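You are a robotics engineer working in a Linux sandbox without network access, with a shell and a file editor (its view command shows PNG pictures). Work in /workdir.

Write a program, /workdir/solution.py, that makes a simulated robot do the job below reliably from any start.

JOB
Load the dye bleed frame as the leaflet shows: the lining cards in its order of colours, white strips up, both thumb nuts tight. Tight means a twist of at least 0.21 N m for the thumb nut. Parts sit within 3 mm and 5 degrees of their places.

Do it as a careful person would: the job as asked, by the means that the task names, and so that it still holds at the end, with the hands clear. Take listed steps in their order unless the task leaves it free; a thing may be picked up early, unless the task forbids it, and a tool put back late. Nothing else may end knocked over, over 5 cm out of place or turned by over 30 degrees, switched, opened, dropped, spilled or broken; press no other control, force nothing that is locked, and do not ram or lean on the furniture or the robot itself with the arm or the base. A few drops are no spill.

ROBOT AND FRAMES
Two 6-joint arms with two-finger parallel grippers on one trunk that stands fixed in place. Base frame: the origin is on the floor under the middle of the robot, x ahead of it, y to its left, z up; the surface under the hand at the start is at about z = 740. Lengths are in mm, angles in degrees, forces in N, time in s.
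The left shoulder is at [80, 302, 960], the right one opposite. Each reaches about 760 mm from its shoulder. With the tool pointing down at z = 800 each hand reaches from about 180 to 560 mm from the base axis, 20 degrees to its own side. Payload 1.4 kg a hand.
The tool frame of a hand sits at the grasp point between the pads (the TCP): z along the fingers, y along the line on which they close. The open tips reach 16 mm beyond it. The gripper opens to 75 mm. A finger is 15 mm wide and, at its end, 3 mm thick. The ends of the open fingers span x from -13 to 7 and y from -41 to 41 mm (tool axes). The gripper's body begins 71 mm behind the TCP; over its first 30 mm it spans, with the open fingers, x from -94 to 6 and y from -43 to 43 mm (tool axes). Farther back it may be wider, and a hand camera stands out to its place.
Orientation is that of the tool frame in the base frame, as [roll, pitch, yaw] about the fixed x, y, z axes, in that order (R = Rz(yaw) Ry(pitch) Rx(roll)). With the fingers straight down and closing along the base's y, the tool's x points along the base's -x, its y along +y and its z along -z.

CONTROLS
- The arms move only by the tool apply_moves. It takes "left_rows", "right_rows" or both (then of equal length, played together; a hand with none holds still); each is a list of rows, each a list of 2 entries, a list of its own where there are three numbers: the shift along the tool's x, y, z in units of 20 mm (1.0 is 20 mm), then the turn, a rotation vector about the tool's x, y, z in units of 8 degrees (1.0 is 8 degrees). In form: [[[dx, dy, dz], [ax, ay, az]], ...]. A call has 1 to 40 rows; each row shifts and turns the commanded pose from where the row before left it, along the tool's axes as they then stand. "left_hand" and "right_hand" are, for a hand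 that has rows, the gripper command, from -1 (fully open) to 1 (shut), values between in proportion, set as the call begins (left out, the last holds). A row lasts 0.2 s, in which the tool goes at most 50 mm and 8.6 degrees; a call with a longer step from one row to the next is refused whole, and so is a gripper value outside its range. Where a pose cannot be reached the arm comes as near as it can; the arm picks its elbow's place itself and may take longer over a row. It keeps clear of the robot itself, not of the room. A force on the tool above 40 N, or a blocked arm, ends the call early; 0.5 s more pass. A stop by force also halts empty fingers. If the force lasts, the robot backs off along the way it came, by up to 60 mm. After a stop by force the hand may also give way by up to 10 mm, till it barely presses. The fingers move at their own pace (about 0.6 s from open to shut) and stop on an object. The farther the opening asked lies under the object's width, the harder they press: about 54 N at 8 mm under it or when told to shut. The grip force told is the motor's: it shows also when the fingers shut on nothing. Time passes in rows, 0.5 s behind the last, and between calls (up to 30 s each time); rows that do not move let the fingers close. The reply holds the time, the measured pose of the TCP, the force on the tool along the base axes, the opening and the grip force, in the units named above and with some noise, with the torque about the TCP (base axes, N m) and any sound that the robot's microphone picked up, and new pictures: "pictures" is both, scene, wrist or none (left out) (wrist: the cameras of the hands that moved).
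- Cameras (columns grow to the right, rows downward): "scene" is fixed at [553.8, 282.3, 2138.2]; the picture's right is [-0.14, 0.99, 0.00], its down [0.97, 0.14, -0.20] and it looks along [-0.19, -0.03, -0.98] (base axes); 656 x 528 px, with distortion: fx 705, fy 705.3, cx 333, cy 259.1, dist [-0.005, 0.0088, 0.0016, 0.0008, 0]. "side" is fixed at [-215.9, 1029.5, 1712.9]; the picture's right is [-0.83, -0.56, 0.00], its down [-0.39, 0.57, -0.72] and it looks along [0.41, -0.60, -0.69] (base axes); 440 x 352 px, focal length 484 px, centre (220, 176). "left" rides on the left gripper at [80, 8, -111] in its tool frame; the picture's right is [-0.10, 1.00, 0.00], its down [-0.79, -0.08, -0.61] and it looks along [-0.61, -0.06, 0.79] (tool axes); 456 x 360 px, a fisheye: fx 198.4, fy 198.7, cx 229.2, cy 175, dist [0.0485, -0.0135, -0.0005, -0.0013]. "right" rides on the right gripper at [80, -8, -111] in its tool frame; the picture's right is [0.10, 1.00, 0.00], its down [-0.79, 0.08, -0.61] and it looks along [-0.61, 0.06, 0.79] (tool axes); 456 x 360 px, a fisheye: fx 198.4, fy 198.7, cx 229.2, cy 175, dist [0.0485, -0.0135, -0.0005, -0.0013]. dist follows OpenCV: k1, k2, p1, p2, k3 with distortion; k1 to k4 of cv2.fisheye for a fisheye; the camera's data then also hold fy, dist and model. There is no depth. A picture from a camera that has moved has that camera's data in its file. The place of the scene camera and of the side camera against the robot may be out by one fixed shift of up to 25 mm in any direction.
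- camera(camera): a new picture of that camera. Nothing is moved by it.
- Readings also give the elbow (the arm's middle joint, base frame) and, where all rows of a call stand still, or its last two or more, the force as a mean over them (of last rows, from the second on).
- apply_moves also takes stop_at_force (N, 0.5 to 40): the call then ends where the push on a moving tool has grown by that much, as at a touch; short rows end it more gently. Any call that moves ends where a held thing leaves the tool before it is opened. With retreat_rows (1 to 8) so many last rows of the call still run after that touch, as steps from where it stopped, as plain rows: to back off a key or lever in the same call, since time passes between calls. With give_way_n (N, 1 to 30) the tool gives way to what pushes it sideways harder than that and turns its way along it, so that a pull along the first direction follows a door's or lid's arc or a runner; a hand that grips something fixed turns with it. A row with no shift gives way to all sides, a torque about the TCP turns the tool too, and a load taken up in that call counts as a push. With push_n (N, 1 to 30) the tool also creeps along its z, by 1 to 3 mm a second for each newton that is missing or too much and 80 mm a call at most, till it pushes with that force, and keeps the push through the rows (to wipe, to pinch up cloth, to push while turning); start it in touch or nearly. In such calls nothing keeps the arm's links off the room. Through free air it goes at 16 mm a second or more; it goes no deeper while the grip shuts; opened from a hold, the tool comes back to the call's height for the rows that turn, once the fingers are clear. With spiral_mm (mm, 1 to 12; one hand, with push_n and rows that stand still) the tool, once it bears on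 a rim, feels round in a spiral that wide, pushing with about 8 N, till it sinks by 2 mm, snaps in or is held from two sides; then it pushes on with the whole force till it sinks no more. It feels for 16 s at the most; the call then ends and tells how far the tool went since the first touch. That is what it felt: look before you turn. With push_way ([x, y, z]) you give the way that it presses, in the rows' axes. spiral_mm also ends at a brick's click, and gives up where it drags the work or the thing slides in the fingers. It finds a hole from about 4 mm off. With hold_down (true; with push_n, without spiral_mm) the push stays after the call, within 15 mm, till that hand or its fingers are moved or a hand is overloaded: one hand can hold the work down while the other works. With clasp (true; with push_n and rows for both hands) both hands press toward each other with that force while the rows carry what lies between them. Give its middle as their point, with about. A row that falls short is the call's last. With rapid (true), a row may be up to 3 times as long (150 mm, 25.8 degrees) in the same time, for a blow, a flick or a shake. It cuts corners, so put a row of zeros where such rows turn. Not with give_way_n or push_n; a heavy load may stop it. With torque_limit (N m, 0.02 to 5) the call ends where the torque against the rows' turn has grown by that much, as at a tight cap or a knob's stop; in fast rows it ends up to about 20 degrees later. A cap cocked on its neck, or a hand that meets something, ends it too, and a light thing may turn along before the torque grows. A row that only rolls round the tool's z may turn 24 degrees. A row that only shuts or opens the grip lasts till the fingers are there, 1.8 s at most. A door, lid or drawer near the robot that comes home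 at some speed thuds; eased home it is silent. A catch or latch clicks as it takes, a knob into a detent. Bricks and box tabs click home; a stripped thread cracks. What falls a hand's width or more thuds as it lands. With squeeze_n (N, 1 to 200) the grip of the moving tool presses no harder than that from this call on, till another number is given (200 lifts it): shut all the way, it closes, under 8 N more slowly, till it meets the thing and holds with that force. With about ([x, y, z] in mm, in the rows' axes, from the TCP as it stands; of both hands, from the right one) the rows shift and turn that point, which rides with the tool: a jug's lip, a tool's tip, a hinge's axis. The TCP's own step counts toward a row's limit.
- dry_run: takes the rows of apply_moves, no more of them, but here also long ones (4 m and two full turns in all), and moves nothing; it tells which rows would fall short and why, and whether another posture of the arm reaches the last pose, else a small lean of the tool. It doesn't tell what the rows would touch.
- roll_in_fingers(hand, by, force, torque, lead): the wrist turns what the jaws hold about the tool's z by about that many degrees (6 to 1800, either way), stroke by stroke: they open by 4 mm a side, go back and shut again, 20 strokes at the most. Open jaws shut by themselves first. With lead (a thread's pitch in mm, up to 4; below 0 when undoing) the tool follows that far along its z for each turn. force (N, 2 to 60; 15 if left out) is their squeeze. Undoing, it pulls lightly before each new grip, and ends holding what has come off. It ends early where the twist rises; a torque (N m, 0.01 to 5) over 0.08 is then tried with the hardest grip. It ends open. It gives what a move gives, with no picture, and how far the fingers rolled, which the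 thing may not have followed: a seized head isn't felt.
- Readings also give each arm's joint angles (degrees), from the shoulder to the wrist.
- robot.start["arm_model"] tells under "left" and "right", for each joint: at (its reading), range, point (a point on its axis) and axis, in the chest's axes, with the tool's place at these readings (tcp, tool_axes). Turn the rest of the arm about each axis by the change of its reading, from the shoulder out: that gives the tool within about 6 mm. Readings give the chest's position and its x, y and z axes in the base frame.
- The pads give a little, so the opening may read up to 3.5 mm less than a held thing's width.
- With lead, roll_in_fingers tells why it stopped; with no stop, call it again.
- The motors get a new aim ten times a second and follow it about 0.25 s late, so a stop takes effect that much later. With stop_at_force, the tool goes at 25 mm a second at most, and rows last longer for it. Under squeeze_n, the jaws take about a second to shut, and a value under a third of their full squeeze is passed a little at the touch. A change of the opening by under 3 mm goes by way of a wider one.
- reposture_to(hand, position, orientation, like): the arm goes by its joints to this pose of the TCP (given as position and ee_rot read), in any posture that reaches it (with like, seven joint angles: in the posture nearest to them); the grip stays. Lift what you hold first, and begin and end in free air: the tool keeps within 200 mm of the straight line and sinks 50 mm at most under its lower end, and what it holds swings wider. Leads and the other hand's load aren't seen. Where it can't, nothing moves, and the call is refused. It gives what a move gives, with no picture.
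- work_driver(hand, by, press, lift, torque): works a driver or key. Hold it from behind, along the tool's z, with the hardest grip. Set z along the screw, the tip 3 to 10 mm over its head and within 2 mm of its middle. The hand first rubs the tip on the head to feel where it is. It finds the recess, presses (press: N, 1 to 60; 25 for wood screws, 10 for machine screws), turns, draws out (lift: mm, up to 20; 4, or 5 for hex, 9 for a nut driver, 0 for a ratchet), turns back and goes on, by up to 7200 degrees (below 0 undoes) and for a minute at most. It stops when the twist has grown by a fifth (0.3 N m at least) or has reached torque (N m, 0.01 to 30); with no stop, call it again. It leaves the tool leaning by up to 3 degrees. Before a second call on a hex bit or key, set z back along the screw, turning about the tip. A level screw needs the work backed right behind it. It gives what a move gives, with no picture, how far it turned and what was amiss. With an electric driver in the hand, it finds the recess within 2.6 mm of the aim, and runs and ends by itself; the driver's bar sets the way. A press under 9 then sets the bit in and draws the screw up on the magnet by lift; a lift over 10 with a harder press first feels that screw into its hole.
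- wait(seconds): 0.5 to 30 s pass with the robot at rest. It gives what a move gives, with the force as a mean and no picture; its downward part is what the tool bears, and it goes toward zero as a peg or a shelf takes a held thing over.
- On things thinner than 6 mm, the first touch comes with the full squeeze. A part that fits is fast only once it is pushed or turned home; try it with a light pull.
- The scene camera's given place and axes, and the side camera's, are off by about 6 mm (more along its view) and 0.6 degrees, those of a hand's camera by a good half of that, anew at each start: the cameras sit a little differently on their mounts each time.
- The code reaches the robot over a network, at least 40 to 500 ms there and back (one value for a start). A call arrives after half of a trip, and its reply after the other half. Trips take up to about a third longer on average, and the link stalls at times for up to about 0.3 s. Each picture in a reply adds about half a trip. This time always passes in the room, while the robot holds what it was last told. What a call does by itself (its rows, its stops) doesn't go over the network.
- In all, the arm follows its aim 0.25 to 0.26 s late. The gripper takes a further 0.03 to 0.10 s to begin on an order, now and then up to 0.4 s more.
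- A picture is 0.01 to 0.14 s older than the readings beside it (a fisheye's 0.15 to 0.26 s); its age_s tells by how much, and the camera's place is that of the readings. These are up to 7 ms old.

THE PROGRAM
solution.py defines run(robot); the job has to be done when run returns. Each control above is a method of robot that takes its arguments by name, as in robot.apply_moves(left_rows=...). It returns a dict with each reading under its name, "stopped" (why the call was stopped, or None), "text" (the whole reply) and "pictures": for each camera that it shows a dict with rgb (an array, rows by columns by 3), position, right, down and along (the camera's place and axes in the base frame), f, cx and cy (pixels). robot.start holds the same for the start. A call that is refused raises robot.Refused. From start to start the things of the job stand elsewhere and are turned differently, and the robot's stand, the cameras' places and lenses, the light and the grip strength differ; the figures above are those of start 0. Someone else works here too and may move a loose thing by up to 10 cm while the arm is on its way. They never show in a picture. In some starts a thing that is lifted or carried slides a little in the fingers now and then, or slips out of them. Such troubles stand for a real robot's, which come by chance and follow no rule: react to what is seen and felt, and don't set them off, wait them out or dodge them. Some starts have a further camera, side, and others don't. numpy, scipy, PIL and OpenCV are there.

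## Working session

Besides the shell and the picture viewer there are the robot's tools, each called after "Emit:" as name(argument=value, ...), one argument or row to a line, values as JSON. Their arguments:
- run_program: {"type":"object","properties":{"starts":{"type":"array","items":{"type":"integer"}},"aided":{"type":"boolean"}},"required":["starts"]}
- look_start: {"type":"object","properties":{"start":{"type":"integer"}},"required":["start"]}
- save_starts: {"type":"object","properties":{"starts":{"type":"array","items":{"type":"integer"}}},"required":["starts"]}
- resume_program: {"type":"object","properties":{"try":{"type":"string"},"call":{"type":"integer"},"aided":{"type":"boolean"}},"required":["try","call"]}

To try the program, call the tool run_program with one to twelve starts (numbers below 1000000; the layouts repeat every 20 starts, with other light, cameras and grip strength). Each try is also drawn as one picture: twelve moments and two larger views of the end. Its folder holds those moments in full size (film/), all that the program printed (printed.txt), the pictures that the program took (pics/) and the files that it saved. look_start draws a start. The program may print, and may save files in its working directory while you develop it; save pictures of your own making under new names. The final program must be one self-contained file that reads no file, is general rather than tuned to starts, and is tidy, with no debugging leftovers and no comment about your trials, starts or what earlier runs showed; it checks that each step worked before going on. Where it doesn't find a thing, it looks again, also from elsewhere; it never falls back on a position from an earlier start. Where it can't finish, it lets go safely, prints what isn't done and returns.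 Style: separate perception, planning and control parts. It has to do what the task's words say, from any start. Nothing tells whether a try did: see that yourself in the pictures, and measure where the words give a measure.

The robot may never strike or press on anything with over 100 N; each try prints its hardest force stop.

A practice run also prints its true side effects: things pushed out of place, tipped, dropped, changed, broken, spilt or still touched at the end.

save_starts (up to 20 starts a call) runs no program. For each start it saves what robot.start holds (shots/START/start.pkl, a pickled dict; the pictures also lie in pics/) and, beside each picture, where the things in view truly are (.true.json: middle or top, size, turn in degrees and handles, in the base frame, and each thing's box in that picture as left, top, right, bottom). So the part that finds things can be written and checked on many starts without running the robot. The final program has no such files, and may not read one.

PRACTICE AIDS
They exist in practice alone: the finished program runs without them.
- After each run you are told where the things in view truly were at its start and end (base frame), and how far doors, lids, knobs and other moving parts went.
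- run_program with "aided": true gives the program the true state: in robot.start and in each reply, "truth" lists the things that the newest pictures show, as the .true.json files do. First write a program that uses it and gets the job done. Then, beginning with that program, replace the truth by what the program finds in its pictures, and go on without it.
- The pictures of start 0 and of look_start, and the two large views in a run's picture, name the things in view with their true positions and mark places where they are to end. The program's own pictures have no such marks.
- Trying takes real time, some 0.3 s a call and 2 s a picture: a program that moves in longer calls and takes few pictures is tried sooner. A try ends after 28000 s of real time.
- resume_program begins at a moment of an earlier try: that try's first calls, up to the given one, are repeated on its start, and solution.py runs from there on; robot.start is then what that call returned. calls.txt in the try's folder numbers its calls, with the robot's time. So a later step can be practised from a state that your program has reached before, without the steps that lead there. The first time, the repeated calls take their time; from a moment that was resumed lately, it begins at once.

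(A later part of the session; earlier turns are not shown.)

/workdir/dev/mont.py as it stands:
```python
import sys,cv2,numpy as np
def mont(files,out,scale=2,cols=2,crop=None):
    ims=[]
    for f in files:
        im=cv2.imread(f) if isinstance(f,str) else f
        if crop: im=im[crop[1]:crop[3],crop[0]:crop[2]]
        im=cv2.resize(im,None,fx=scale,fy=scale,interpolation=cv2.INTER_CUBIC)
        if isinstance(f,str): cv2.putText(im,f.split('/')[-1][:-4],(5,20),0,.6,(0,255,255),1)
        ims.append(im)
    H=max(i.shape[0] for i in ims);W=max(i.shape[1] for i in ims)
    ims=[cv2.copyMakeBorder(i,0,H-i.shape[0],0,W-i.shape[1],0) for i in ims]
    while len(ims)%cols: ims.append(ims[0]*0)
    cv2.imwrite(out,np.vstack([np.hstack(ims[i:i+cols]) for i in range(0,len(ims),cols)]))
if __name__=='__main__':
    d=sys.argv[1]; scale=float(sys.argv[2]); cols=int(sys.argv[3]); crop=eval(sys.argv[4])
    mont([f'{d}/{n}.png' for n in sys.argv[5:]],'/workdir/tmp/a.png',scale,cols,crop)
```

```bash
cd /workdir && cat src/70_job.py
```

```text
# ======================================================================================
# Control: the job, step by step.
# ======================================================================================

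AIM_BIASES = {PIN: 0.3, NUT: -0.5}
AIM_SHIFTS = (0, 0, -0.8, 0.8, 0, -0.8, 0.8, -1.8, 1.8)
CALIBRATION_LOOKS = [(0, 10, 150), (60, 10, 125), (-60, 10, 125), (0, 0, 110), (0, 30, 125)]
SWEEP = [lying(430, y) for y in sorted(span(600, 200), key=abs)] + [lying(340, y) for y in range(-500, 600, 200)]
FAR = 520.0
MOST_TRIES = 10


class Job:
    def __init__(self, robot):
        self.robot, self.world = robot, World()
        self.arms = [Arm(robot, side) for side in ("left", "right")]
        self.scene, self.first_picture, self.scene_error = None, None, np.eye(4)
        self.begun, self.shifted = None, {}

    # ---- getting about

    def go(self, arm, joints):
        for other in self.arms:
            if other is not arm:
                self.park(other)
        self.travel(arm, joints)

    def travel(self, arm, joints):
        arm.follow(plan_route(arm, joints, arm.spheres(), Obstacles(self.world.shapes())))

    def park(self, arm):
        if not arm.is_parked():
            self.travel(arm, PARKED)
        if not arm.aim_known:
            arm.take_aim()

    def look_at(self, arm, target, yaw, lean, distance):
        joints = viewpoint(arm, target, yaw, lean, distance, Obstacles(self.world.shapes()))
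        if joints is None:
            return None
        self.go(arm, joints)
        return arm.look()

    def look_over(self, arm, thing):
        """A close view of a part; from straight above if it may be hidden."""
        return self.look_at(arm, thing.pose[:3, 3], 0, -15 if self.world.may_be_hidden(thing) else 5, 90)

    def nearer_arm(self, thing):
        return min(self.arms, key=lambda arm: distance_from(arm, thing.pose))

    @property
    def builder(self):
        return self.nearer_arm(self.world.base)

    # ---- looking round

    def survey(self):
        for arm in self.arms:
            self.park(arm)
        picture = self.robot.camera(camera="scene")["pictures"]["scene"]
        self.scene = View(picture, camera_pose(picture) @ self.scene_error).without(
            [shape for arm in self.arms for shape in arm.shapes()])
        self.first_picture = self.first_picture or picture
        self.world.survey(self.scene)
        self.seek(FIXTURES)
        if not self.world.base:
            raise Trouble("the base is not to be seen")

    def seek(self, kinds):
        """Goes over the bench with the hands' cameras while things of some kinds are lacking."""
        arms = [arm for arm in self.arms if arm.calibration.done] or self.arms
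        for place in SWEEP:
            if any(self.world.lacking(kind) for kind in kinds):
                view = self.look_at(min(arms, key=lambda arm: distance_from(arm, place)), place[:3, 3], 0, 10, 190)
                if view:
                    self.world.add_from(view, kinds)

    def frame_views(self, arm, hidden_by=()):
        """Views of the frame from several sides, each with the base's pose in it."""
        arm.open(FULL_OPENING)
        for yaw in (0, 60, -60):
            view = self.look_at(arm, self.world.base.pose[:3, 3] + 50 * UP, yaw, 10, 110)
            if view:
                yield view, self.world.locate_base(view, 30, hidden_by)

    def calibrate(self, arm):
        """Finds the arm's errors from several looks at the big things near it."""
        world = self.world
        calibration = arm.calibration = Calibration(arm.side, not any(one.calibration.done for one in self.arms))
        things = sorted(world.trays, key=lambda tray: distance_from(arm, tray.pose) + 150 * (tray.kind is PIN_TRAY))
        things = [world.base] * (arm is self.builder) + things
        expected = {thing: thing.pose for thing in things if thing is things[0] or distance_from(arm, thing.pose) < 620}
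        looks = [(things[0], look) for look in CALIBRATION_LOOKS]
        looks += [(thing, (0, 0, 150)) for thing in expected if thing is not things[0]]
        poses = {}
        arm.open(FULL_OPENING)
        for thing, (yaw, lean, distance) in looks:
            view = self.look_at(arm, thing.pose[:3, 3] + 15 * UP, yaw, lean, distance + 0.25 * (thing.kind.width - 96))
            if view:
                calibration.see_fingers(view.picture, arm.opening)
                found = world.sight(view, thing, len(calibration.sightings) < 2 or thing not in poses)
                if found:
                    calibration.add(thing, arm.joints, view, found)
                    if abs(wrap(yaw_of(found.pose) - yaw_of(expected[thing]))) > 90:
                        expected[thing] = expected[thing] @ turn(z=180)
                    poses = calibration.refine(expected)
                    for one, pose in poses.items():
                        world.move(one, pose)
        if len(calibration.sightings) < 4:
            raise Trouble(f"the {arm.side} arm's looks do not agree")
        calibration.done = True
        if calibration.leads:
            self.correct_scene(expected, poses)

    def correct_scene(self, expected, poses):
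        """Makes the scene camera agree with the leading arm about the things that both have seen."""
        overseen = {thing: pose for thing, pose in poses.items() if thing.view.picture is self.scene.picture}
        if overseen:
            error = camera_error(self.scene, expected, overseen)
            self.scene_error = self.scene_error @ error
            self.scene = View(self.scene.picture, self.scene.pose @ error, self.scene.blind)
            self.world.survey(self.scene)

    def ready(self, arm):
        if not arm.calibration.done:
            self.calibrate(arm)
        return arm

    def read_order(self):
        arm = self.ready(self.builder)
        self.seek(PARTS)
        pose = self.world.leaflet.pose
        for lean, distance in ((50, 230), (40, 270), (58, 200)):
            view = self.look_at(arm, apply(pose, [26, 0, 0]), -yaw_of(facing(arm, pose[:3, 3])), lean, distance)
            colours = view and read_leaflet(view, pose)
            if colours:
                return colours
        colours = read_leaflet(self.scene, pose)
        if not colours:
            raise Trouble("the leaflet cannot be read")
        return colours

    # ---- picking up and putting down

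    def inspect(self, arm, thing):
        """Finds a part with a hand's camera, if that gets there."""
        view = self.look_over(arm, thing)
        if view:
            self.world.find(view, thing, 30)
        return bool(view)

    def close_on(self, arm, thing, grasp, sag):
        """Grips a thing that seems `sag` mm higher than it is; gives it with its pose in the tool frame."""
        tool, rise = grasp.tool(thing, self.world)
        tool = shift(z=sag) @ tool
        arm.glide(shift(z=4) @ tool, 5)
        arm.settle(tool, ORIGIN, LOOSE, 4, tries=5)
        depth = height_of(tool) - 3 * (rise > 0)
        for _ in range(3):
            arm.dip(ORIGIN, depth)
            if rise > 0 or abs(height_of(arm.pose) - depth) < 1.3:
                break
        arm.shut(HANDLING[thing.kind].squeeze)
        if not arm.holds(thing.kind):
            self.world.miss(thing)
            raise Trouble(f"the fingers missed the {thing.kind.name}")
        if rise > 0:
            sag += np.clip(height_of(arm.pose) - height_of(tool), -3, 3)
        held = inv(arm.pose) @ shift(z=sag) @ thing.pose @ turn(z=grasp.yaw)
        return Thing(thing.kind, shift(y=-apply(held, (HANDLING[thing.kind].tips + 4) * UP)[1]) @ held)

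    def pick_up(self, arm, thing, onward):
        kind, world = thing.kind, self.world
        inspected = world.may_be_hidden(thing) and self.inspect(arm, thing)
        for doubt in (10 if inspected else 30, 10, 10):
            _, grasp = plan_grasp(arm, thing, world, onward)
            if not grasp:
                world.miss(thing)
                raise Trouble(f"the {kind.name} cannot be gripped")
            planned = grasp.tool(thing, world)[0]
            self.go(arm, raised(arm, arm.calibration.joints(planned), 45))
            if abs(arm.opening - opening_for(kind)) > 1.5:
                arm.open(opening_for(kind))
            sag = world.find(arm.look(), thing, doubt)
            tool = shift(z=sag) @ grasp.tool(thing, world)[0]
            if norm((tool - planned)[:3, 3]) < 12 and joint_margin(arm.calibration.joints(shift(z=18) @ tool)) > 1:
                break
        arm.glide(shift(z=18) @ tool)
        arm.load = self.close_on(arm, thing, grasp, world.find(arm.look(), thing, 5))
        world.loose.remove(thing)
        arm.rise(34 if kind is PIN else 24, 5)
        arm.watch_load(arm.look(), clear=True)

    def put_down(self, arm, places=None):
        """Lays the held part at the best of some resting places, or wherever there is room."""
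        kind, held = arm.load.kind, arm.load.pose
        places = places or resting_places(kind, self.world, arm, arm, lambda _: 0.0)
        _, plan = plan_rest(arm, kind, held, places, Obstacles(self.world.shapes()))
        if not plan:
            raise Trouble(f"there is no room for the {kind.name}")
        seat, placement = plan
        self.go(arm, arm.calibration.joints(shift(z=15 + placement.drop) @ seat @ placement.attitude @ inv(held)))
        arm.watch_load(arm.look(), clear=True)
        tool = seat @ placement.attitude @ inv(arm.load.pose)
        arm.glide(shift(z=5) @ tool, 5)
        arm.settle(tool, arm.load.pose[:3, 3], 1.5 * LOOSE, 5, tries=3)
        arm.dip(arm.load.pose[:3, 3], height_of(seat) - 1.5)
        self.world.put(kind, levelled(arm.load_shape[1], height_of(seat)))
        arm.let_go()
        arm.rise(25)

    def slide(self, arm, tray, ways):
        """Slides a tray by one of its rails, by the first of some shifts that has room."""
        world = self.world
        view = self.look_at(arm, tray.pose[:3, 3], 0, 5, 150)
        found = view and world.locate(view, tray, 25)
        if not found:
            return
        world.move(tray, levelled(found.pose, 0.0))
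        plan = plan_slide(arm, tray, ways, world)
        if not plan:
            return
        rail, grasp, way = plan
        arm.open(opening_for(RAIL))
        self.go(arm, arm.calibration.joints(shift(z=20) @ grasp.tool(rail, world)[0]))
        found = world.locate(arm.look(), tray, 5) or found
        rail.pose = levelled(found.pose, 0.0) @ inv(tray.pose) @ rail.pose
        self.close_on(arm, rail, grasp, height_of(found.pose))
        start = arm.pose
        self.shifted.setdefault(tray, (arm, tray.pose[:3, 3]))
        arm.glide(shift(*way) @ start, 4, in_touch=True)
        arm.open(opening_for(RAIL))
        world.move(tray, levelled(arm.pose @ inv(start) @ tray.pose, 0.0))
        arm.rise(25)

    def shove(self, arm, thing):
        """Shoves a part to a better place with the shut fingertips, if there is one."""
        plan = plan_shove(arm, thing, self.world)
        if plan:
            for tray in self.world.trays:
                if tray.kind is TRAY and tray.gap_to(thing) < 100:
                    self.shifted.setdefault(tray, (arm, tray.pose[:3, 3]))
            self.go(arm, raised(arm, arm.calibration.joints(plan[0]), 30))
            arm.open(0.0)
            arm.glide(plan[0], 3, in_touch=True)
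            arm.trace(straight(*plan, 4))
            arm.rise(40)
            arm.open(FULL_OPENING)
            raise Trouble(f"the {thing.kind.name} had to be shoved, and must be found again")

    def slide_back(self, tray):
        """Returns a tray that was shifted to where it stood."""
        arm, place = self.shifted[tray]
        self.survey()
        way = place - tray.pose[:3, 3]
        if norm(way) > 25:
            self.slide(arm, tray, [share * way for share in (1.1, 0.7)])
            if norm(place - tray.pose[:3, 3]) > 35:
                raise Trouble("a tray is not back in its place")

    def fetch(self, slot):
        """Gets a part for the slot into the building hand, by way of a better place if need be."""
        world, builder, thing = self.world, self.builder, self.nearest(slot.kind)
        onward = filling_cost(builder, slot, thing.kind, world)
        bearable = min(cost + onward(held) for cost, _, held in grips_for(thing.kind, True)) + 3.2
        doubtful = thing.kind in LAYERS and world.misses_at(thing.pose)
        if doubtful or plan_grasp(builder, thing, world, onward)[0] > bearable:
            nearer = self.ready(self.nearer_arm(thing))
            self.inspect(nearer, thing)
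            tray = world.tray_under(thing)
            if (tray and tray.kind is TRAY and tray not in self.shifted and distance_from(nearer, thing.pose) > FAR
                    and plan_grasp(nearer, thing, world)[0] > 4.0):
                self.slide(nearer, tray, ways_nearer(nearer, thing))
        leaning = thing.kind is FALLEN_PIN and tilt_of(thing.pose) > 3
        if leaning or plan_grasp(builder, thing, world, onward)[0] > bearable:
            relay = plan_relay([arm for arm in self.arms if arm.calibration.done], builder, thing, world, onward)
            if relay:
                thing.kind, thing.pose = relay.kind, relay.pose
                self.pick_up(relay.carrier, thing, relay.onward)
                self.put_down(relay.carrier, relay.places)
                thing = world.loose[-1]
            elif not is_same_part(thing.kind, PIN) and not plan_grasp(builder, thing, world, onward)[1]:
                self.shove(self.nearer_arm(thing), thing)
        self.pick_up(builder, thing, onward)
        if thing.kind is FALLEN_PIN:
            builder.load = Thing(PIN, stood_up(builder.load.pose))

    def nearest(self, kind):
        """The part to take next. A stray one goes first, while the frame is still open."""
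        things = [thing for thing in self.world.loose if is_same_part(thing.kind, kind)]
        if not things:
            self.world.misses.clear()
            raise Trouble(f"no {kind.name} is to be seen")
        return min(things, key=lambda thing: (self.world.misses_at(thing.pose), thing.at_home,
                                              distance_from(self.builder, thing.pose)))

    # ---- getting lost parts back

    def is_filled(self, arm, slot):
        votes = [self.world.is_filled(view, deck, slot.kind, slot.seat)
                 for view, deck in self.frame_views(arm, [slot.shape(self.world.base.pose)])]
        return 2 * sum(votes) >= max(1, len(votes))

    def retrieve(self, arm, slot):
        """Seeks a lacking part in the likely places, on the bench and on the frame."""
        world, kind = self.world, slot.kind
        for thing in world.suspects(self.scene, self.first_picture, kind):
            view = world.lacking(kind) and self.look_over(self.ready(self.nearer_arm(thing)), thing)
            if view:
                world.add_if_seen(view, thing)
        if world.lacking(kind) and kind is PIN:
            world.add_from_base(self.frame_views(arm))
            return
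        if kind in LAYERS and slot is self.begun:
            self.lift_out(arm, slot)
        if not arm.load:
            self.seek([kind])
        if world.lacking(kind) and kind not in LAYERS:
            for view, deck in self.frame_views(arm):
                world.add_from_top(view, deck, kind)

    def lift_out(self, arm, slot):
        """Shuts the fingers over a layer's seat, so as to take out the layer if it is stuck there."""
        world, stuck = self.world, shift(z=12) @ slot.seat
        thing = Thing(slot.kind, world.base.pose @ stuck)
        _, grasp = plan_grasp(arm, thing, world, filling_cost(arm, slot, slot.kind, world))
        if grasp:
            rise = STUD_TOP + 20 - stuck[2, 3]
            self.go(arm, raised(arm, arm.calibration.joints(grasp.tool(thing, world)[0]), rise))
            thing.pose = world.locate_base(arm.look(), 30, [thing.shape]) @ stuck
            arm.glide(shift(z=rise) @ grasp.tool(thing, world)[0])
            try:
                arm.load = self.close_on(arm, thing, grasp, 0.0)
            except Trouble:
                arm.open(FULL_OPENING)
            arm.rise(rise, 4)
            if arm.load:
                arm.watch_load(arm.look(), world.posts(world.base.pose), clear=True)

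    # ---- building

    def fill(self, slot):
        """Fills a slot, going on from wherever an earlier try has left its part."""
        world, arm = self.world, self.ready(self.builder)
        for one in self.arms:
            if one.load and (one is not arm or one.load.kind is not slot.kind):
                self.put_down(one)
        astray = not arm.load and (slot is self.begun or world.lacking(slot.kind))
        if not (astray and self.is_filled(arm, slot)):
            if astray and world.lacking(slot.kind):
                self.retrieve(arm, slot)
            if not arm.load:
                self.fetch(slot)
            self.begun = slot
            self.put_in(arm, slot)
        if slot.kind is NUT:
            self.tighten(slot)
        world.built.append((slot.kind, slot.seat))

    def put_in(self, arm, slot):
        """Leads the held part to its seat and checks it there; lays it aside if it does not go in."""
        for aside in AIM_SHIFTS:
            insertion = self.approach(arm, slot, AIM_BIASES.get(slot.kind, 0.0) + aside)
            if not insertion:
                break
            if insertion.lead_down():
                insertion.release()
                view = arm.look()
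                deck = self.world.locate_base(view, 5, [slot.shape(insertion.deck)])
                if self.world.is_filled(view, deck, slot.kind, slot.seat) or self.is_filled(arm, slot):
                    return
                raise Trouble(f"the {slot.kind.name} does not sit right")
            insertion.withdraw()
        self.put_down(arm)
        raise Trouble(f"the {slot.kind.name} does not go in as it was held")

    def approach(self, arm, slot, bias):
        """Brings the held part over its slot, planning anew if the base or the part has moved.
        Gives the insertion that can begin there, or None."""
        world = self.world
        for _ in range(4):
            _, placement = plan_filling(arm, slot, arm.load.pose, world, Obstacles(world.shapes()))
            if not placement:
                break
            insertion = Insertion(world, arm, slot, placement, bias)
            planned = insertion.tool(insertion.clear_height)
            self.go(arm, raised(arm, arm.calibration.joints(planned), 27 if slot.kind is PIN else 12))
            insertion.watch(120, clear=True)
            now = insertion.tool(insertion.clear_height)
            if norm(as_step(inv(planned) @ now)) < 10 and joint_margin(arm.calibration.joints(now)) > 1:
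                return insertion
        return None

    def tighten(self, slot):
        arm = self.builder
        screwing = Screwing(self.world, arm, slot)
        arm.open(opening_for(NUT))
        self.go(arm, arm.calibration.joints(screwing.tool(screwing.first, -25)))
        screwing.descend()
        screwing.tighten()

    # ---- the whole

    def lift_clear(self, arm):
        """Frees a hand from whatever it was at, keeping what it holds well."""
        if arm.load and not arm.holds(arm.load.kind):
            arm.load = None
        if not arm.is_parked():
            if not arm.load and arm.opening < 60:
                arm.open(arm.opening + 12)
            arm.rise(max(20.0, STUD_TOP + 30 - height_of(arm.pose)))
            if not arm.aim_known:
                arm.take_aim()

    def retire(self):
        for arm in self.arms:
            self.lift_clear(arm)
        for arm in self.arms:
            if arm.load:
                self.put_down(arm)
            self.park(arm)

    def persist(self, step, *arguments):
        """Does a step; after trouble, looks at the whole bench again and tries anew."""
        for attempt in range(MOST_TRIES):
            self.world.leniency = min(0.15, 0.05 * attempt)
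            try:
                if attempt or not self.scene:
                    for arm in self.arms:
                        self.lift_clear(arm)
                    self.survey()
                return step(*arguments)
            except (Trouble, self.robot.Refused, np.linalg.LinAlgError) as trouble:
                print(f"Trouble: {trouble}.")
        raise Trouble("nothing helped")

    def run(self):
        steps = {}
        try:
            slots = assembly(self.persist(self.read_order))
            steps = {f"step {number}, the {slot.kind.name}": (self.fill, slot) for number, slot in enumerate(slots, 1)}
            steps["the check of the first thumb nut"] = self.tighten, slots[-2]
            for name in list(steps):
                self.persist(*steps[name])
                del steps[name]
            print("The frame is loaded and both thumb nuts are tight.")
        except Trouble:
            print("Not done:", "; ".join(steps) or "everything")
        for step in [(self.retire,)] + [(self.slide_back, tray) for tray in self.shifted] + [(self.retire,)]:
            try:
                self.persist(*step)
            except Trouble:
                print("Not done: tidying up")


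def run(robot):
    Job(robot).run()
```

```bash
cd /workdir && cat src/42_spotting.py src/35_kit.py; cat dev/so1.py; cat dev/snap.py
```

```text
# ======================================================================================
# Perception: spotting things by their colours, in a picture redrawn as seen from above.
# ======================================================================================

# Each tint as log(red / green), log(blue / green) and log(brightness / the bench's).
PALETTE = [("bench", -0.75, 0.28, 0.0), ("bench", -0.42, 0.20, 0.2), ("bench", -0.85, 0.30, -0.4),
           ("tan", 0.02, -0.16, 0.25), ("tan", 0.04, -0.20, -0.1), ("tan", 0.05, -0.22, -0.4),
           ("tan", 0.28, -0.17, -0.4), ("pale", -0.03, -0.03, 0.45), ("pale", -0.06, 0.01, 0.0),
           ("dark", -0.05, 0.03, -0.8), ("dark", -0.45, 0.22, -0.8),
           ("yellow", 0.15, -0.58, 0.0), ("yellow", 0.12, -0.45, -0.5), ("yellow", 0.02, -0.33, 0.5),
           ("red", 0.62, 0.02, -0.55), ("green", -0.52, -0.36, -0.55), ("purple", 0.24, 0.48, -0.75)]
TINTS = sorted({entry[0] for entry in PALETTE})
MIXTURES = {"filled": set(TINTS) - {"bench"}, "plain": {"pale", "tan"}, "bright": {"pale", "tan", "yellow"},
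            "steel": {"pale", "dark"}}
SHADING = {"pale": 0.6, "dark": -0.6}


def tint_shares(view):
    """For each tint and mixture, a one in the pixels whose colour is nearest to it; and the colour
    itself in the palette's terms."""
    red, green, blue = np.moveaxis(cv2.GaussianBlur(view.rgb.astype(np.float32), (0, 0), 0.6) + 4, -1, 0)
    colour = np.log(np.dstack([red / green, blue / green, 0.3 * red + 0.59 * green + 0.11 * blue]))
    bench = colour[(blue > 1.5 * red) & (green > 1.2 * red) & (blue > 70)]
    _, cast, brightness = np.median(bench, axis=0) - PALETTE[0][1:] if len(bench) > 500 else (0, 0, np.log(140))
    colour -= np.float32([0, np.clip(cast, -0.06, 0.06), brightness])
    nearest = np.argmin([norm((colour - entry[1:]) * [1, 1, 0.4], axis=2) for entry in PALETTE], axis=0)
    labels = np.array([TINTS.index(entry[0]) for entry in PALETTE])[nearest]
    shares = {tint: (labels == index).astype(np.float32) for index, tint in enumerate(TINTS)}
    mixtures = {name: sum(shares[tint] for tint in tints) for name, tints in MIXTURES.items()}
    return {**shares, **mixtures, "not steel": 1 - mixtures["steel"], "colour": colour, "shade": colour[..., 2]}


def compared(view, earlier):
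    """A fixed camera's view in which all counts as steel that has changed since an earlier picture.
    Changes of hue count most, since those of brightness may be shadows."""
    now, then = (np.log(cv2.GaussianBlur(picture["rgb"].astype(np.float32), (0, 0), 0.6) + 20)
                 for picture in (view.picture, earlier))
    change = now - then - np.median(now - then, axis=(0, 1))
    steel = (6 * norm(change - 0.75 * change.mean(axis=2, keepdims=True), axis=2) - 0.4).clip(0, 1)
    view = copy.copy(view)
    view.tints = {**view.tints, "steel": steel, "not steel": 1 - steel}
    return view


class Chart:
    """A view's tints on a square grid that lies in the x-y plane of a pose."""

    def __init__(self, view, pose, half_size, cell):
        self.view, self.cell = view, cell
        self.points = apply(pose, grid(*half_size, cell))
        self.pixels = view.project(self.points)
        self.seen = view.shows(self.pixels)

    def share(self, tint):
        return sample(self.view.tints[tint], self.pixels, cv2.INTER_LINEAR) * self.seen

    def bench_outline(self):
        """The corners of the convex hull of what shows of the bench."""
        bare = cv2.morphologyEx((self.share("bench") > 0.5).astype(np.uint8), cv2.MORPH_OPEN, np.ones((7, 7)))
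        return cv2.convexHull(self.points[bare > 0, :2].astype(np.float32))[:, 0]


def grid(half_x, half_y, cell):
    x, y = span(half_x, cell), span(half_y, cell)
    return np.dstack(np.meshgrid(x, y, indexing="ij") + (np.zeros((len(x), len(y))),))


def depth_within(corners, points):
    """How far points lie inside a convex outline."""
    along = unit(np.roll(corners, -1, axis=0) - corners)
    inward = np.c_[-along[:, 1], along[:, 0]]
    return (points[..., :2] @ inward.T - (corners * inward).sum(axis=1)).min(axis=-1)


def stencils(solids, yaw, cell):
    """Weights for the mean over each tint of a thing, and for the mean over a band around it."""
    radius = max(solid.reach for solid in solids) + 5 * cell + 4
    points = apply(turn(z=-yaw), grid(radius, radius, cell))
    painted = np.full(points.shape[:2], "", object)
    for solid in solids:
        if solid.tint:
            painted[solid.covers(points)] = solid.tint
    distance = cv2.distanceTransform((painted == "").astype(np.uint8), cv2.DIST_L2, 3) * cell
    areas = {tint: painted == tint for tint in set(painted.ravel()) - {""}}
    areas["around"] = (distance > 1.5 * cell) & (distance < 3 * cell + 4)
    return {name: (area / area.sum()).astype(np.float32) for name, area in areas.items()}


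def spot(view, kind, centre, half_size, cell, count=1, allowed=None):
    """The best matches of a kind of thing that lies at the height of `centre`: (score, pose)."""
    chart, body = Chart(view, shift(*centre[:2], centre[2] + kind.face), half_size, cell), kind.solids[0]
    shares = {solid.tint: chart.share(solid.tint) for solid in kind.solids if solid.tint}
    shade = chart.share("shade").clip(-1.0, 0.6)
    best, best_yaw = np.zeros(shade.shape), np.zeros(shade.shape)
    for yaw in [0.0] if kind.is_round else np.arange(0.0, kind.period, 4.0):
        weights = stencils(kind.solids, yaw, cell)
        around = weights.pop("around")
        score = mean_by(shares[body.tint] + SHADING.get(body.tint, 0.0) * shade, weights.pop(body.tint) - around)
        for tint, inside in weights.items():
            score *= 0.3 + 0.7 * np.sqrt(mean_by(shares[tint], inside).clip(0))
        best_yaw[score > best] = yaw
        best = np.maximum(best, score)
    if allowed is not None:
        best *= allowed(chart.points)
    found = []
    for _ in range(count):
        at = np.unravel_index(best.argmax(), best.shape)
        found.append((best[at], lying(*chart.points[at][:2], best_yaw[at], centre[2] - BENCH)))
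        best[norm(chart.points - chart.points[at], axis=2) < max(0.9 * kind.width, body.reach)] = 0
    return found


def standing_out(view, kind, pose, doubt=0.0):
    """By how much an oblong thing differs in colour from the most similar of its four flanks,
    where that is most within `doubt` mm of a pose: (contrast, pose)."""
    chart = Chart(view, pose @ shift(z=kind.face), kind.half + 12 + doubt, 2)
    seen = chart.seen[..., None].astype(np.float32)
    colour = np.dstack([sample(view.tints["colour"], chart.pixels) * np.float32([1, 1, 0.6]) * seen, seen])
    local = grid(*kind.half + 12, 2)[..., :2]
    areas = [(np.abs(local) < kind.half - 3).all(axis=2)]
    areas += [(sign * local[..., axis] > kind.half[axis] + 3) & (np.abs(local) < kind.half)[..., 1 - axis]
              for axis in (0, 1) for sign in (1, -1)]
    sums = np.array([mean_by(colour, area.astype(np.float32)) for area in areas])
    means, counts = sums[..., :3] / sums[..., 3:].clip(1), sums[..., 3]
    contrast = np.where(counts[1:] > 10, norm(means[1:] - means[0], axis=-1), 1.0).min(axis=0) * (counts[0] > 20)
    offsets = apply(inv(pose), chart.points)[..., :2]
    near = (np.abs(offsets) < doubt + 1).all(axis=2)
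    return contrast[near].max(), pose @ shift(*offsets[near][contrast[near].argmax()])


def mean_by(image, weights):
    return cv2.filter2D(image, -1, weights, borderType=cv2.BORDER_CONSTANT)


# ======================================================================================
# The kit. A part's frame lies in the middle of its underside, x along its length.
# Bevelled parts are modelled as small as they look.
# ======================================================================================


class Kind:
    """A kind of thing: its solids, the height of its upper face, its width, and the turn after
    which it looks the same (0 for round things)."""

    def __init__(self, name, solids, face, width, period=180):
        self.name, self.solids, self.face, self.width, self.period = name, solids, face, width, period
        self.is_round = period == 0

    @property
    def half(self):
        """Half the length and the width of its main solid."""
        return np.abs(self.solids[0].corners()[:, :2]).max(axis=0)


HOLES = [(27.0, 35.0), (27.0, -35.0), (-27.0, 35.0), (-27.0, -35.0)]
STUDS = [(43.0, 0.0), (-43.0, 0.0)]
DECK, HOLE_FLOOR, PIN_TOP, STUD_TOP, TRAY_FLOOR, RAIL_TOP = 18.0, 4.0, 64.0, 86.0, 4.0, 12.0

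MOUTHS = [Mark(5.4, DECK, *hole) for hole in HOLES]
SHANKS = [Rod(4, DECK, STUD_TOP, *stud) for stud in STUDS]
BASE = Kind("base", [Block(129.6, 95.7, 0, DECK, tint="filled")] + MOUTHS + SHANKS
            + [Block(14, 70, 0, DECK - 1, end, traced=None, tint="plain") for end in (-52, 52)], DECK, 96)
DECK_LINES = ([Rod(6.5, DECK - 1, DECK, *hole) for hole in HOLES] + [Block(4, 98, 14, DECK, x) for x in (-65, 65)]
              + [Block(132, 4, 14, DECK, 0, y) for y in (-48, 48)])
PIN = Kind("pin", [Rod(5, 0, 60, traced=("sides", "top", "bottom"), tint="steel", chamfer=1.5)], 60, 10, 0)
FALLEN_PIN = Kind("fallen pin", [Roller(5, 60, 1.5, tint="steel")]
                  + [Patch(3.5, 0, end, tint="not steel") for end in (-38, 38)], 5, 10)
PIN_BY_ENDS = Kind("fallen pin (by its ends)", [Roller(5, 60, 1.5, crosswise=True)], 5, 60)
ROLLERS = [FALLEN_PIN, PIN_BY_ENDS]
PLATE = Kind("plate", [Block(75, 57, 0, 6, traced="all", tint="pale", bevel=1.5)], 6, 58)
CARDS = {colour: Kind(colour + " card", [Block(74.7, 56.7, 0, 3, traced="silhouette", tint=colour),
                                         Block(18.1, 53.7, 3, 3, tone=1, tint="plain")], 3, 57)
         for colour in ("red", "green", "yellow", "purple")}
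TOP_PLATE = Kind("top plate", [Block(116, 56, 0, 8, traced="all", tone=-1, tint="dark")]
                 + [Mark(4.7, 8, *stud, tone=0) for stud in STUDS], 8, 56)
WASHER = Kind("washer", [Rod(12, 0, 3, traced=("top", "bottom"), tint="yellow"), Mark(4.5, 3, tone=0)], 3, 24, 0)
NUT = Kind("thumb nut", [Rod(14, 5, 16, traced=("sides", "top", "bottom"), tone=-1, tint="dark"),
                         Rod(9, 0, 5, traced=(), tone=-1), Mark(6.9, 16, tone=1, tint="bright"), Mark(4.3, 16)],
           16, 28, 0)
LAYERS = [*CARDS.values(), TOP_PLATE, PLATE]

TRAY_ROWS = (-100.0, 0.0, 100.0)
RAILS = [row + side for row in TRAY_ROWS for side in (-16.0, 16.0)]
RAIL = Kind("rail", [Block(20, 5.6, 0, RAIL_TOP - TRAY_FLOOR)], RAIL_TOP - TRAY_FLOOR, 5.6)
TRAY = Kind("tray", [Block(210, 270, 0, TRAY_FLOOR, tint="filled")]
            + [Block(189, 5.6, TRAY_FLOOR, RAIL_TOP, 0, rail) for rail in RAILS], TRAY_FLOOR, 210)
HOMES = {PIN: [shift(x, 21.5, TRAY_FLOOR) for x in (-66.0, -22.0, 22.0, 66.0)],
         WASHER: [shift(x, -25.0, RAIL_TOP) for x in (-30.0, 30.0)]}
PIN_TRAY = Kind("pin tray", [Block(228, 83, 0, TRAY_FLOOR, tint="filled"), Block(168, 26, TRAY_FLOOR, 18, 0, 21.5)]
                + [Block(14, 26, TRAY_FLOOR, RAIL_TOP, *home[:2, 3], traced=None, tint="yellow")
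                   for home in HOMES[WASHER]], TRAY_FLOOR, 83, 360)
LEAFLET_HEIGHT, LEAFLET_SLOPE, LEAFLET_ROW = 303.0, 60.0, 88.0
LEAFLET = Kind("leaflet", [Block(LEAFLET_HEIGHT, 425, -20, 0)], 0, 425, 360)

FIXTURES = {TRAY: 2, PIN_TRAY: 1, BASE: 1}
PARTS = {**dict.fromkeys(LAYERS, 1), PLATE: 5, NUT: 2, WASHER: 2}
KIT = {**FIXTURES, **PARTS, PIN: 4}


def is_same_part(kind, other):
    return kind is other or {kind, other} <= {PIN, *ROLLERS}


def stood_up(held):
    """The pose of a fallen pin in the tool frame as that of a pin whose top is the gripped end."""
    return held @ turn(z=180 * (inv(held)[0, 3] < 0)) @ FALLEN_PIN.solids[0].laid


exec(open('/workdir/dev/snap.py').read())
V,F=views('048_start8010')
for n,tag,vi,name,pose,res,others in F:
    if n in (242,243,246):
        v=view_of(V[vi]);k=KINDS[name];o=[(KINDS[a].solids,p) for a,p in others if a in KINDS]
        print(n,[a for a,p in others],standing_out(v,k,res)[0])
        chart = Chart(v, res @ shift(z=k.face), k.half + 12, 2);print(chart.seen.shape,chart.seen.mean(),grid(*k.half + 12, 2).shape)
        seen = chart.seen[..., None].astype(np.float32)
        colour = np.dstack([sample(v.tints["colour"], chart.pixels) * np.float32([1, 1, 0.6]) * seen, seen])
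        local = grid(*k.half + 12, 2)[..., :2]
        areas = [(np.abs(local) < k.half - 3).all(axis=2)]
        areas += [sign * local[..., axis] > k.half[axis] + 3 for axis in (0, 1) for sign in (1, -1)]
        print([ (colour[a].sum(0)/colour[a][:,3].sum()).round(2) for a in areas])
        offsets = apply(inv(res), chart.points)[..., :2];print(np.abs(offsets).max(axis=2).min())
exec(open('/workdir/dev/lib.py').read())
KINDS={k.name:k for k in [BASE,PIN,FALLEN_PIN,PIN_BY_ENDS,PLATE,TOP_PLATE,WASHER,NUT,TRAY,PIN_TRAY,LEAFLET,RAIL]+list(CARDS.values())}
class R:
    start=start(0)
    class Refused(Exception): pass
def job(run,n):
    d=pickle.load(open(f'/workdir/runs/{run}/snap%02d.pkl'%n,'rb'));j=Job(R());w=j.world;T=lambda t:Thing(KINDS[t[0]],t[1],at_home=t[2] if len(t)>2 else t[0] in('pin','washer'))
    for a,s in zip(j.arms,d['arms']): a.calibration.__dict__.update(s.pop('cal'));a.__dict__.update(s)
    j.scene_error=d['err'];w.outline=d['outline'];w.leaflet=T(d['leaflet']);w.fixtures=[T(t) for t in d['fixtures']];w.loose=[T(t) for t in d['loose']];w.built=[(KINDS[k],s) for k,s in d['built']];j.call=d['call']
    return j
SLOTS=assembly(list(CARDS))
def describe(g):
    t=g.grip[:3,:3];return 'yaw %.0f lean %.0f side %.0f off %.0f'%(g.yaw,np.degrees(np.arcsin(t[0,2])),np.degrees(np.arcsin(t[2,1])),g.grip[0,3])
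def view_of(v):
    return View(v[2],v[3],hand_mask(v[2],v[4],v[5]))
def views(run): return pickle.load(open(f'/workdir/runs/{run}/views.pkl','rb'))
```

```bash
cd /workdir && cat dev/lib.py; cat mk.sh; sed -n 1,200p dev/trace.py | head -120; cat tmp/pl3.out
```

```text
import pickle,time,glob,json,sys
for f in sorted(glob.glob('/workdir/src/[1-7]*.py')): exec(compile(open(f).read(),f,'exec'))
np.set_printoptions(precision=2,suppress=True,linewidth=200)
sys.path.insert(0,'/workdir/dev')
from mont import mont
def rpose(s,h):
    P=shift(*s[h+'_position']);P[:3,:3]=Rotation.from_euler('xyz',s[h+'_ee_rot'],degrees=True).as_matrix();return P
def start(i): return pickle.load(open(f'/workdir/shots/{i}/start.pkl','rb'))
def draw(view,items,s=3,others=(),im=None,box=None):
    if im is None: im=cv2.resize(view.rgb[:,:,::-1],None,fx=s,fy=s,interpolation=cv2.INTER_CUBIC)
    allp=[]
    for solids,pose in items:
        o=visible_outline(view,solids,pose,[x for x in list(items)+list(others) if x[1] is not pose])
        for (u,v),t in zip(view.project(apply(pose,o[:,:3])),o[:,6]):
            allp.append((u,v));cv2.circle(im,(int(round(((u+.5)*s-.5)*4)),int(round(((v+.5)*s-.5)*4))),3,{0:(0,0,255),1:(255,0,255),-1:(0,255,0)}[int(t)],-1,cv2.LINE_AA,2)
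    if box is not None and allp:
        c=((np.min(allp,0)+np.max(allp,0))/2*s).astype(int);im=cv2.getRectSubPix(im,(box[0],box[1]),(float(c[0]),float(c[1])))
    return im
def campose(p):
    P=np.eye(4);P[:3,:]=np.c_[p['right'],p['down'],p['along'],p['position']];return P
def true_things(i):
    T={}
    for f in glob.glob(f'/workdir/shots/{i}/pics/*.true.json'):
        for t in json.load(open(f))['things']: T[(t['name'],)+tuple(np.round(t['centre']))]=t
    return list(T.values())
def use(name):
    s=open(f'/workdir/dev/{name}.py').read();i=s.rfind("\nif __name__");exec(s[:i] if i>0 else s,globals())
def pic_of(f):
    j=json.load(open(f[:-4]+'.json'));j['rgb']=cv2.imread(f)[:,:,::-1].copy();return j
#!/bin/sh
# mk.sh final | mk.sh [LIMIT [SNAPSHOT]]
cd /workdir
if [ "$1" = final ]; then cat src/*.py > solution.py
else (cat src/*.py dev/trace.py; echo "LIMIT=${1:-99};RESUME='$2'") > solution.py; fi
python3 -c "import ast;ast.parse(open('solution.py').read())"; python3 -m pyflakes solution.py 2>/dev/null | head


# ---- development tracing
import time,traceback,pickle,os
np.set_printoptions(precision=2,suppress=True,linewidth=220)
OUT=open('out.txt','w');CLOCK=[0,0];JOB=[None];NP=[0];LAST=[None]
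def say(*a): print('%6.1f #%d'%tuple(CLOCK),*a,file=OUT,flush=True)
def keep(view,items,tag,others=()):
    s=2;im=cv2.resize(view.rgb[:,:,::-1],None,fx=s,fy=s,interpolation=cv2.INTER_CUBIC)
    for solids,pose in items:
        o=visible_outline(view,solids,pose,[x for x in list(items)+list(others) if x[1] is not pose])
        for (u,v) in view.project(apply(pose,o[:,:3])): cv2.circle(im,(int(((u+.5)*s-.5)*4),int(((v+.5)*s-.5)*4)),2,(0,0,255),-1,cv2.LINE_AA,2)
    NP[0]+=1;n='v%03d_%s.jpg'%(NP[0],tag.replace(' ','')[:12]);cv2.imwrite(n,im[:520] if im.shape[0]<800 else im);return n[:4]
def wrapf(owner,name,after=None,before=None):
    f=owner[name] if isinstance(owner,dict) else getattr(owner,name)
    def g(*a,**k):
        if before: before(*a,**k)
        r=f(*a,**k)
        if after: after(r,*a,**k)
        return r
    if isinstance(owner,dict): owner[name]=g
    else: setattr(owner,name,g)
G=globals()
def _read(r,s,reply):
    s.force=np.array(reply[s.side+'_contact_force'],float);CLOCK[0]=max(CLOCK[0],reply['t']);CLOCK[1]+=reply is not s.robot.start
    t=reply.get('text','');i=t.find('chest axes');t=t[t.find(']]',i)+2:].strip() if i>=0 else ''
    t=' '.join(l for l in t.split('\n') if 'picture' not in l and l.strip())
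    if t and reply is not s.robot.start: say('  TEXT',t[:200])
    if norm(s.force)>22: say('  FORCE',s.force)
    if CLOCK[0]>4500: raise Stop()
wrapf(Arm,'read',_read)
VIEWS=[]
def _look(r,s): LAST[0]=r;VIEWS.append((CLOCK[1],s.side,r.picture,r.pose,s.calibration.mount,s.opening,s.joints,s.reply.get('truth')))
wrapf(Arm,'look',_look)
FITS=[];QUIET=[0]
wrapf(World,'spot',before=lambda *a:QUIET.__setitem__(0,1),after=lambda r,w,v,k,h:(QUIET.__setitem__(0,0),v.rgb.shape[0]<400 and say('  seek',k.name,[t.pose[:2,3] for t in r],keep(v,[t.shape for t in r],'seek'))))
wrapf(World,'suspects',lambda r,*a:say('  suspects',[(t.kind.name,t.pose[:3,3].round(),round(yaw_of(t.pose)),round(tilt_of(t.pose))) for t in r]))
wrapf(World,'add_from_top',before=lambda *a:QUIET.__setitem__(0,1),after=lambda r,w,v,d,k:(QUIET.__setitem__(0,0),say('  from frame',k.name,w.lacking(k),keep(v,[t.shape for t in w.loose[-1:]],'frame'))))
wrapf(World,'add_from_base',lambda r,w,s:say('  from base',[(t.kind.name,apply(inv(w.base.pose),t.pose[:3,3]).round()) for t in w.lying_on(w.base)]))
wrapf(World,'is_filled',lambda r,*a:r or say('  NOT FILLED'))
def _fit(tag):
    def after(r,view,kind,pose,*a,**k):
        if view.rgb.shape[0]>400 or QUIET[0]: return
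        others=list([x for x in a if isinstance(x,(list,tuple))][0])
        if tag=='held':
            if r[1]: say('    SLID from sup %.2f ev %.0f'%(r[0].support,r[0].evidence))
            r=r[1] or r[0]
        say('   ',tag,kind.name,as_step(inv(pose)@r.pose),'sup %.2f ev %.0f z %.1f'%(r.support,r.evidence,height_of(r.pose)),keep(view,[(kind.solids,r.pose)],tag+kind.name,others))
        FITS.append((NP[0],tag,len(VIEWS)-1,kind.name,pose,r.pose,[(([k_ for k_,v in KINDS.items() if v.solids is s]+['shanks'])[0],p) for s,p in others]))
    return after
KINDS={k.name:k for k in [BASE,PIN,FALLEN_PIN,PIN_BY_ENDS,PLATE,TOP_PLATE,WASHER,NUT,TRAY,PIN_TRAY,LEAFLET,RAIL]+list(CARDS.values())}
for n in('fit_level','fit_held','fit_seated'): wrapf(G,n,_fit(n[4:]))
wrapf(World,'sight',lambda r,w,view,thing,rough:say('sight',thing.kind.name,*((as_step(inv(thing.pose)@r.pose),'%.2f'%r.support) if r else ['NONE']),keep(view,[(thing.kind.solids,r.pose if r else thing.pose)],'sight',w.shapes_near(thing))))
wrapf(Calibration,'solve',lambda r,c,*a:say('  cal',c.side,c.offsets,c.origin[:2,3],'misfit %.1f'%r[1].max(),as_step(inv(camera_mount(c.side))@c.mount),len(c.mount_steps)))
wrapf(G,'camera_error',lambda r,*a:say('scene error',as_step(r)))
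wrapf(World,'survey',lambda r,w,v:say('survey',[(t.kind.name[:5],)+tuple(int(x) for x in t.pose[:3,3]-[0,0,740]) for t in w.fixtures+w.loose if t.kind is not PIN],keep(v,w.shapes(),'survey')))
wrapf(G,'read_leaflet',lambda r,v,p:say('leaflet',r,keep(v,[(LEAFLET.solids,p)],'leaflet')))
wrapf(Job,'fill',before=lambda j,s:(say('=== FILL',len(j.world.built),s.kind.name),os.path.exists('snap%02d.pkl'%len(j.world.built)) or snapshot(j)))
wrapf(Job,'pick_up',before=lambda j,a,t,o:say('pick',a.side,t.kind.name,t.pose[:3,3]))
wrapf(Job,'put_down',before=lambda j,a,p=():say('PUT down',a.side,len(p)))
wrapf(Job,'slide',before=lambda j,a,*p:say('DRAW',a.side))
wrapf(Job,'retrieve',before=lambda *a:say('RETRIEVE'));wrapf(Job,'lift_out',before=lambda *a:say('LIFT OUT'));wrapf(Job,'tighten',before=lambda *a:say('TIGHTEN'))
wrapf(G,'plan_stroke',lambda r,*a:say('  stroke cost %.1f lean %.0f'%(r[0],180-tilt_of(r[1][0])),r[1][1:]))
wrapf(Insertion,'enter',before=lambda c,g:say(' enter',g.height,'tilt %.0f drop %.1f lean %.0f'%(tilt_of(c.placement.attitude),c.placement.drop,180-tilt_of(c.arm.load.pose))),after=lambda r,c,g:say('  passed' if r else '  CAUGHT',g.height,c.slot.kind.name))
wrapf(Insertion,'lower',lambda r,c:r or say('  NOT DOWN'))
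def truth_of(c):
    T=c.arm.reply.get('truth') or [];T=T['things'] if isinstance(T,dict) else T
    b=[t for t in T if t['name']=='frame base']
    if not b: return ''
    b=b[0];yaw=yaw_of(c.deck)+wrap(b['yaw']-yaw_of(c.deck),180);B=lying(*b['centre'][:2],yaw);k=c.slot.kind
    mine=apply(c.part(),[0,0,k.face/2]);t=[(apply(inv(B),t['centre']),t) for t in T if k.name.split()[-1] in t['name'] and (k is TOP_PLATE)==('top' in t['name'])]
    if not t: return 'T none'
    p,t=min(t,key=lambda x:norm(x[0]-mine));return 'T-est %s tilt %s/%.0f'%((p-mine).round(1),t['tilt'],tilt_of(c.part()))+('' if k.is_round else ' dyaw %.1f'%wrap(t['yaw']-yaw-yaw_of(c.part()),180))
wrapf(Insertion,'watch',lambda r,c,*a,**k:say('      at',(c.part()[:3,3]-[*c.slot.seat[:2,3],0]).round(1),truth_of(c)))
def _shut(r,a,q): say('  shut %.1f'%a.opening,'tips',apply(a.pose,fingertips(a.opening))[:,2]-BENCH,a.force)
wrapf(Arm,'shut',_shut)
wrapf(Arm,'settle',lambda r,a,goal,point,tol,hover=0,**k:say('    settle',r,a.aiming_miss(goal,point,hover)[0]))
wrapf(Insertion,'excess',lambda r,c,g:say('  excess %.1f'%r,c.arm.force))
wrapf(Arm,'let_go',before=lambda a:say('  let go at',as_step(inv(JOB[0].world.base.pose)@a.load_shape[1]),a.force))
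TW=[]
wrapf(Screwing,'swing',lambda r,s,a,b,press=0:press and TW.append('%.2f'%s.arm.moment[2]))
wrapf(Screwing,'stroke',lambda r,s,t:(say('   twist left %.1f turned %.0f'%(s.left_to_go(),s.first-r[0]),r[1],' '.join(TW)),TW.clear()))
_Tinit=Trouble.__init__
NT=[0]
def _ti(s,*a):
    _Tinit(s,*a);say('!!! TROUBLE',*a);NT[0]+=1
    if NT[0]>MAXT: raise Stop()
MAXT=9
Trouble.__init__=_ti
def snapshot(j):
    w=j.world;T=lambda t:(t.kind.name,t.pose,t.at_home)
    pickle.dump(dict(call=CLOCK[1],arms=[dict(aim=a.aim,lead_up=a.lead_up,lead_down=a.lead_down,cal={k:v for k,v in a.calibration.__dict__.items() if k!='sightings'}) for a in j.arms],err=j.scene_error,
        outline=w.outline,leaflet=T(w.leaflet),fixtures=[T(t) for t in w.fixtures],loose=[T(t) for t in w.loose],built=[(k.name,s) for k,s in w.built]),open('snap%02d.pkl'%len(w.built),'wb'))
def restore(j,path):
    d=pickle.load(open(path,'rb'));w=j.world;T=lambda t:Thing(KINDS[t[0]],t[1],at_home=t[2] if len(t)>2 else t[0] in('pin','washer'))
    for a,s in zip(j.arms,d['arms']): a.calibration.__dict__.update(s.pop('cal'));a.__dict__.update(s)
    j.scene_error=d['err'];w.outline=d['outline'];w.leaflet=T(d['leaflet']);w.fixtures=[T(t) for t in d['fixtures']];w.loose=[T(t) for t in d['loose']];w.built=[(KINDS[k],s) for k,s in d['built']];CLOCK[1]=d['call']
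    j.scene=True;j.read_order=lambda:list(CARDS)
    full=assembly;n=len(w.built);fill=j.fill;j.fill=lambda s,c=[0]:None if [x.seat.tolist() for x in full(list(CARDS))].index(s.seat.tolist())<n else fill(s)
class Stop(Exception): pass
def run(robot):
    j=Job(robot);JOB[0]=j
    if RESUME: restore(j,RESUME)
    cam=robot.camera
    def _stop(j,s):
        if len(j.world.built)>=LIMIT:
            for t in j.shifted: j.persist(j.slide_back,t)
            raise Stop()
    wrapf(Job,'fill',before=_stop);wrapf(Job,'survey',lambda *a:CLOCK.__setitem__(1,CLOCK[1]+1))
    try: j.run()
    except Stop: pass
    except Exception: say(traceback.format_exc())
    say('END built',len(j.world.built),'cpu %.0f'%time.process_time())
    pickle.dump((VIEWS,FITS),open('views.pkl','wb'))
    print('\n'*1500)
wrapf(G,'plan_shove',lambda r,a,t,w:say('PUSH',a.side,t.kind.name,r and [x[:3,3] for x in r]))
```

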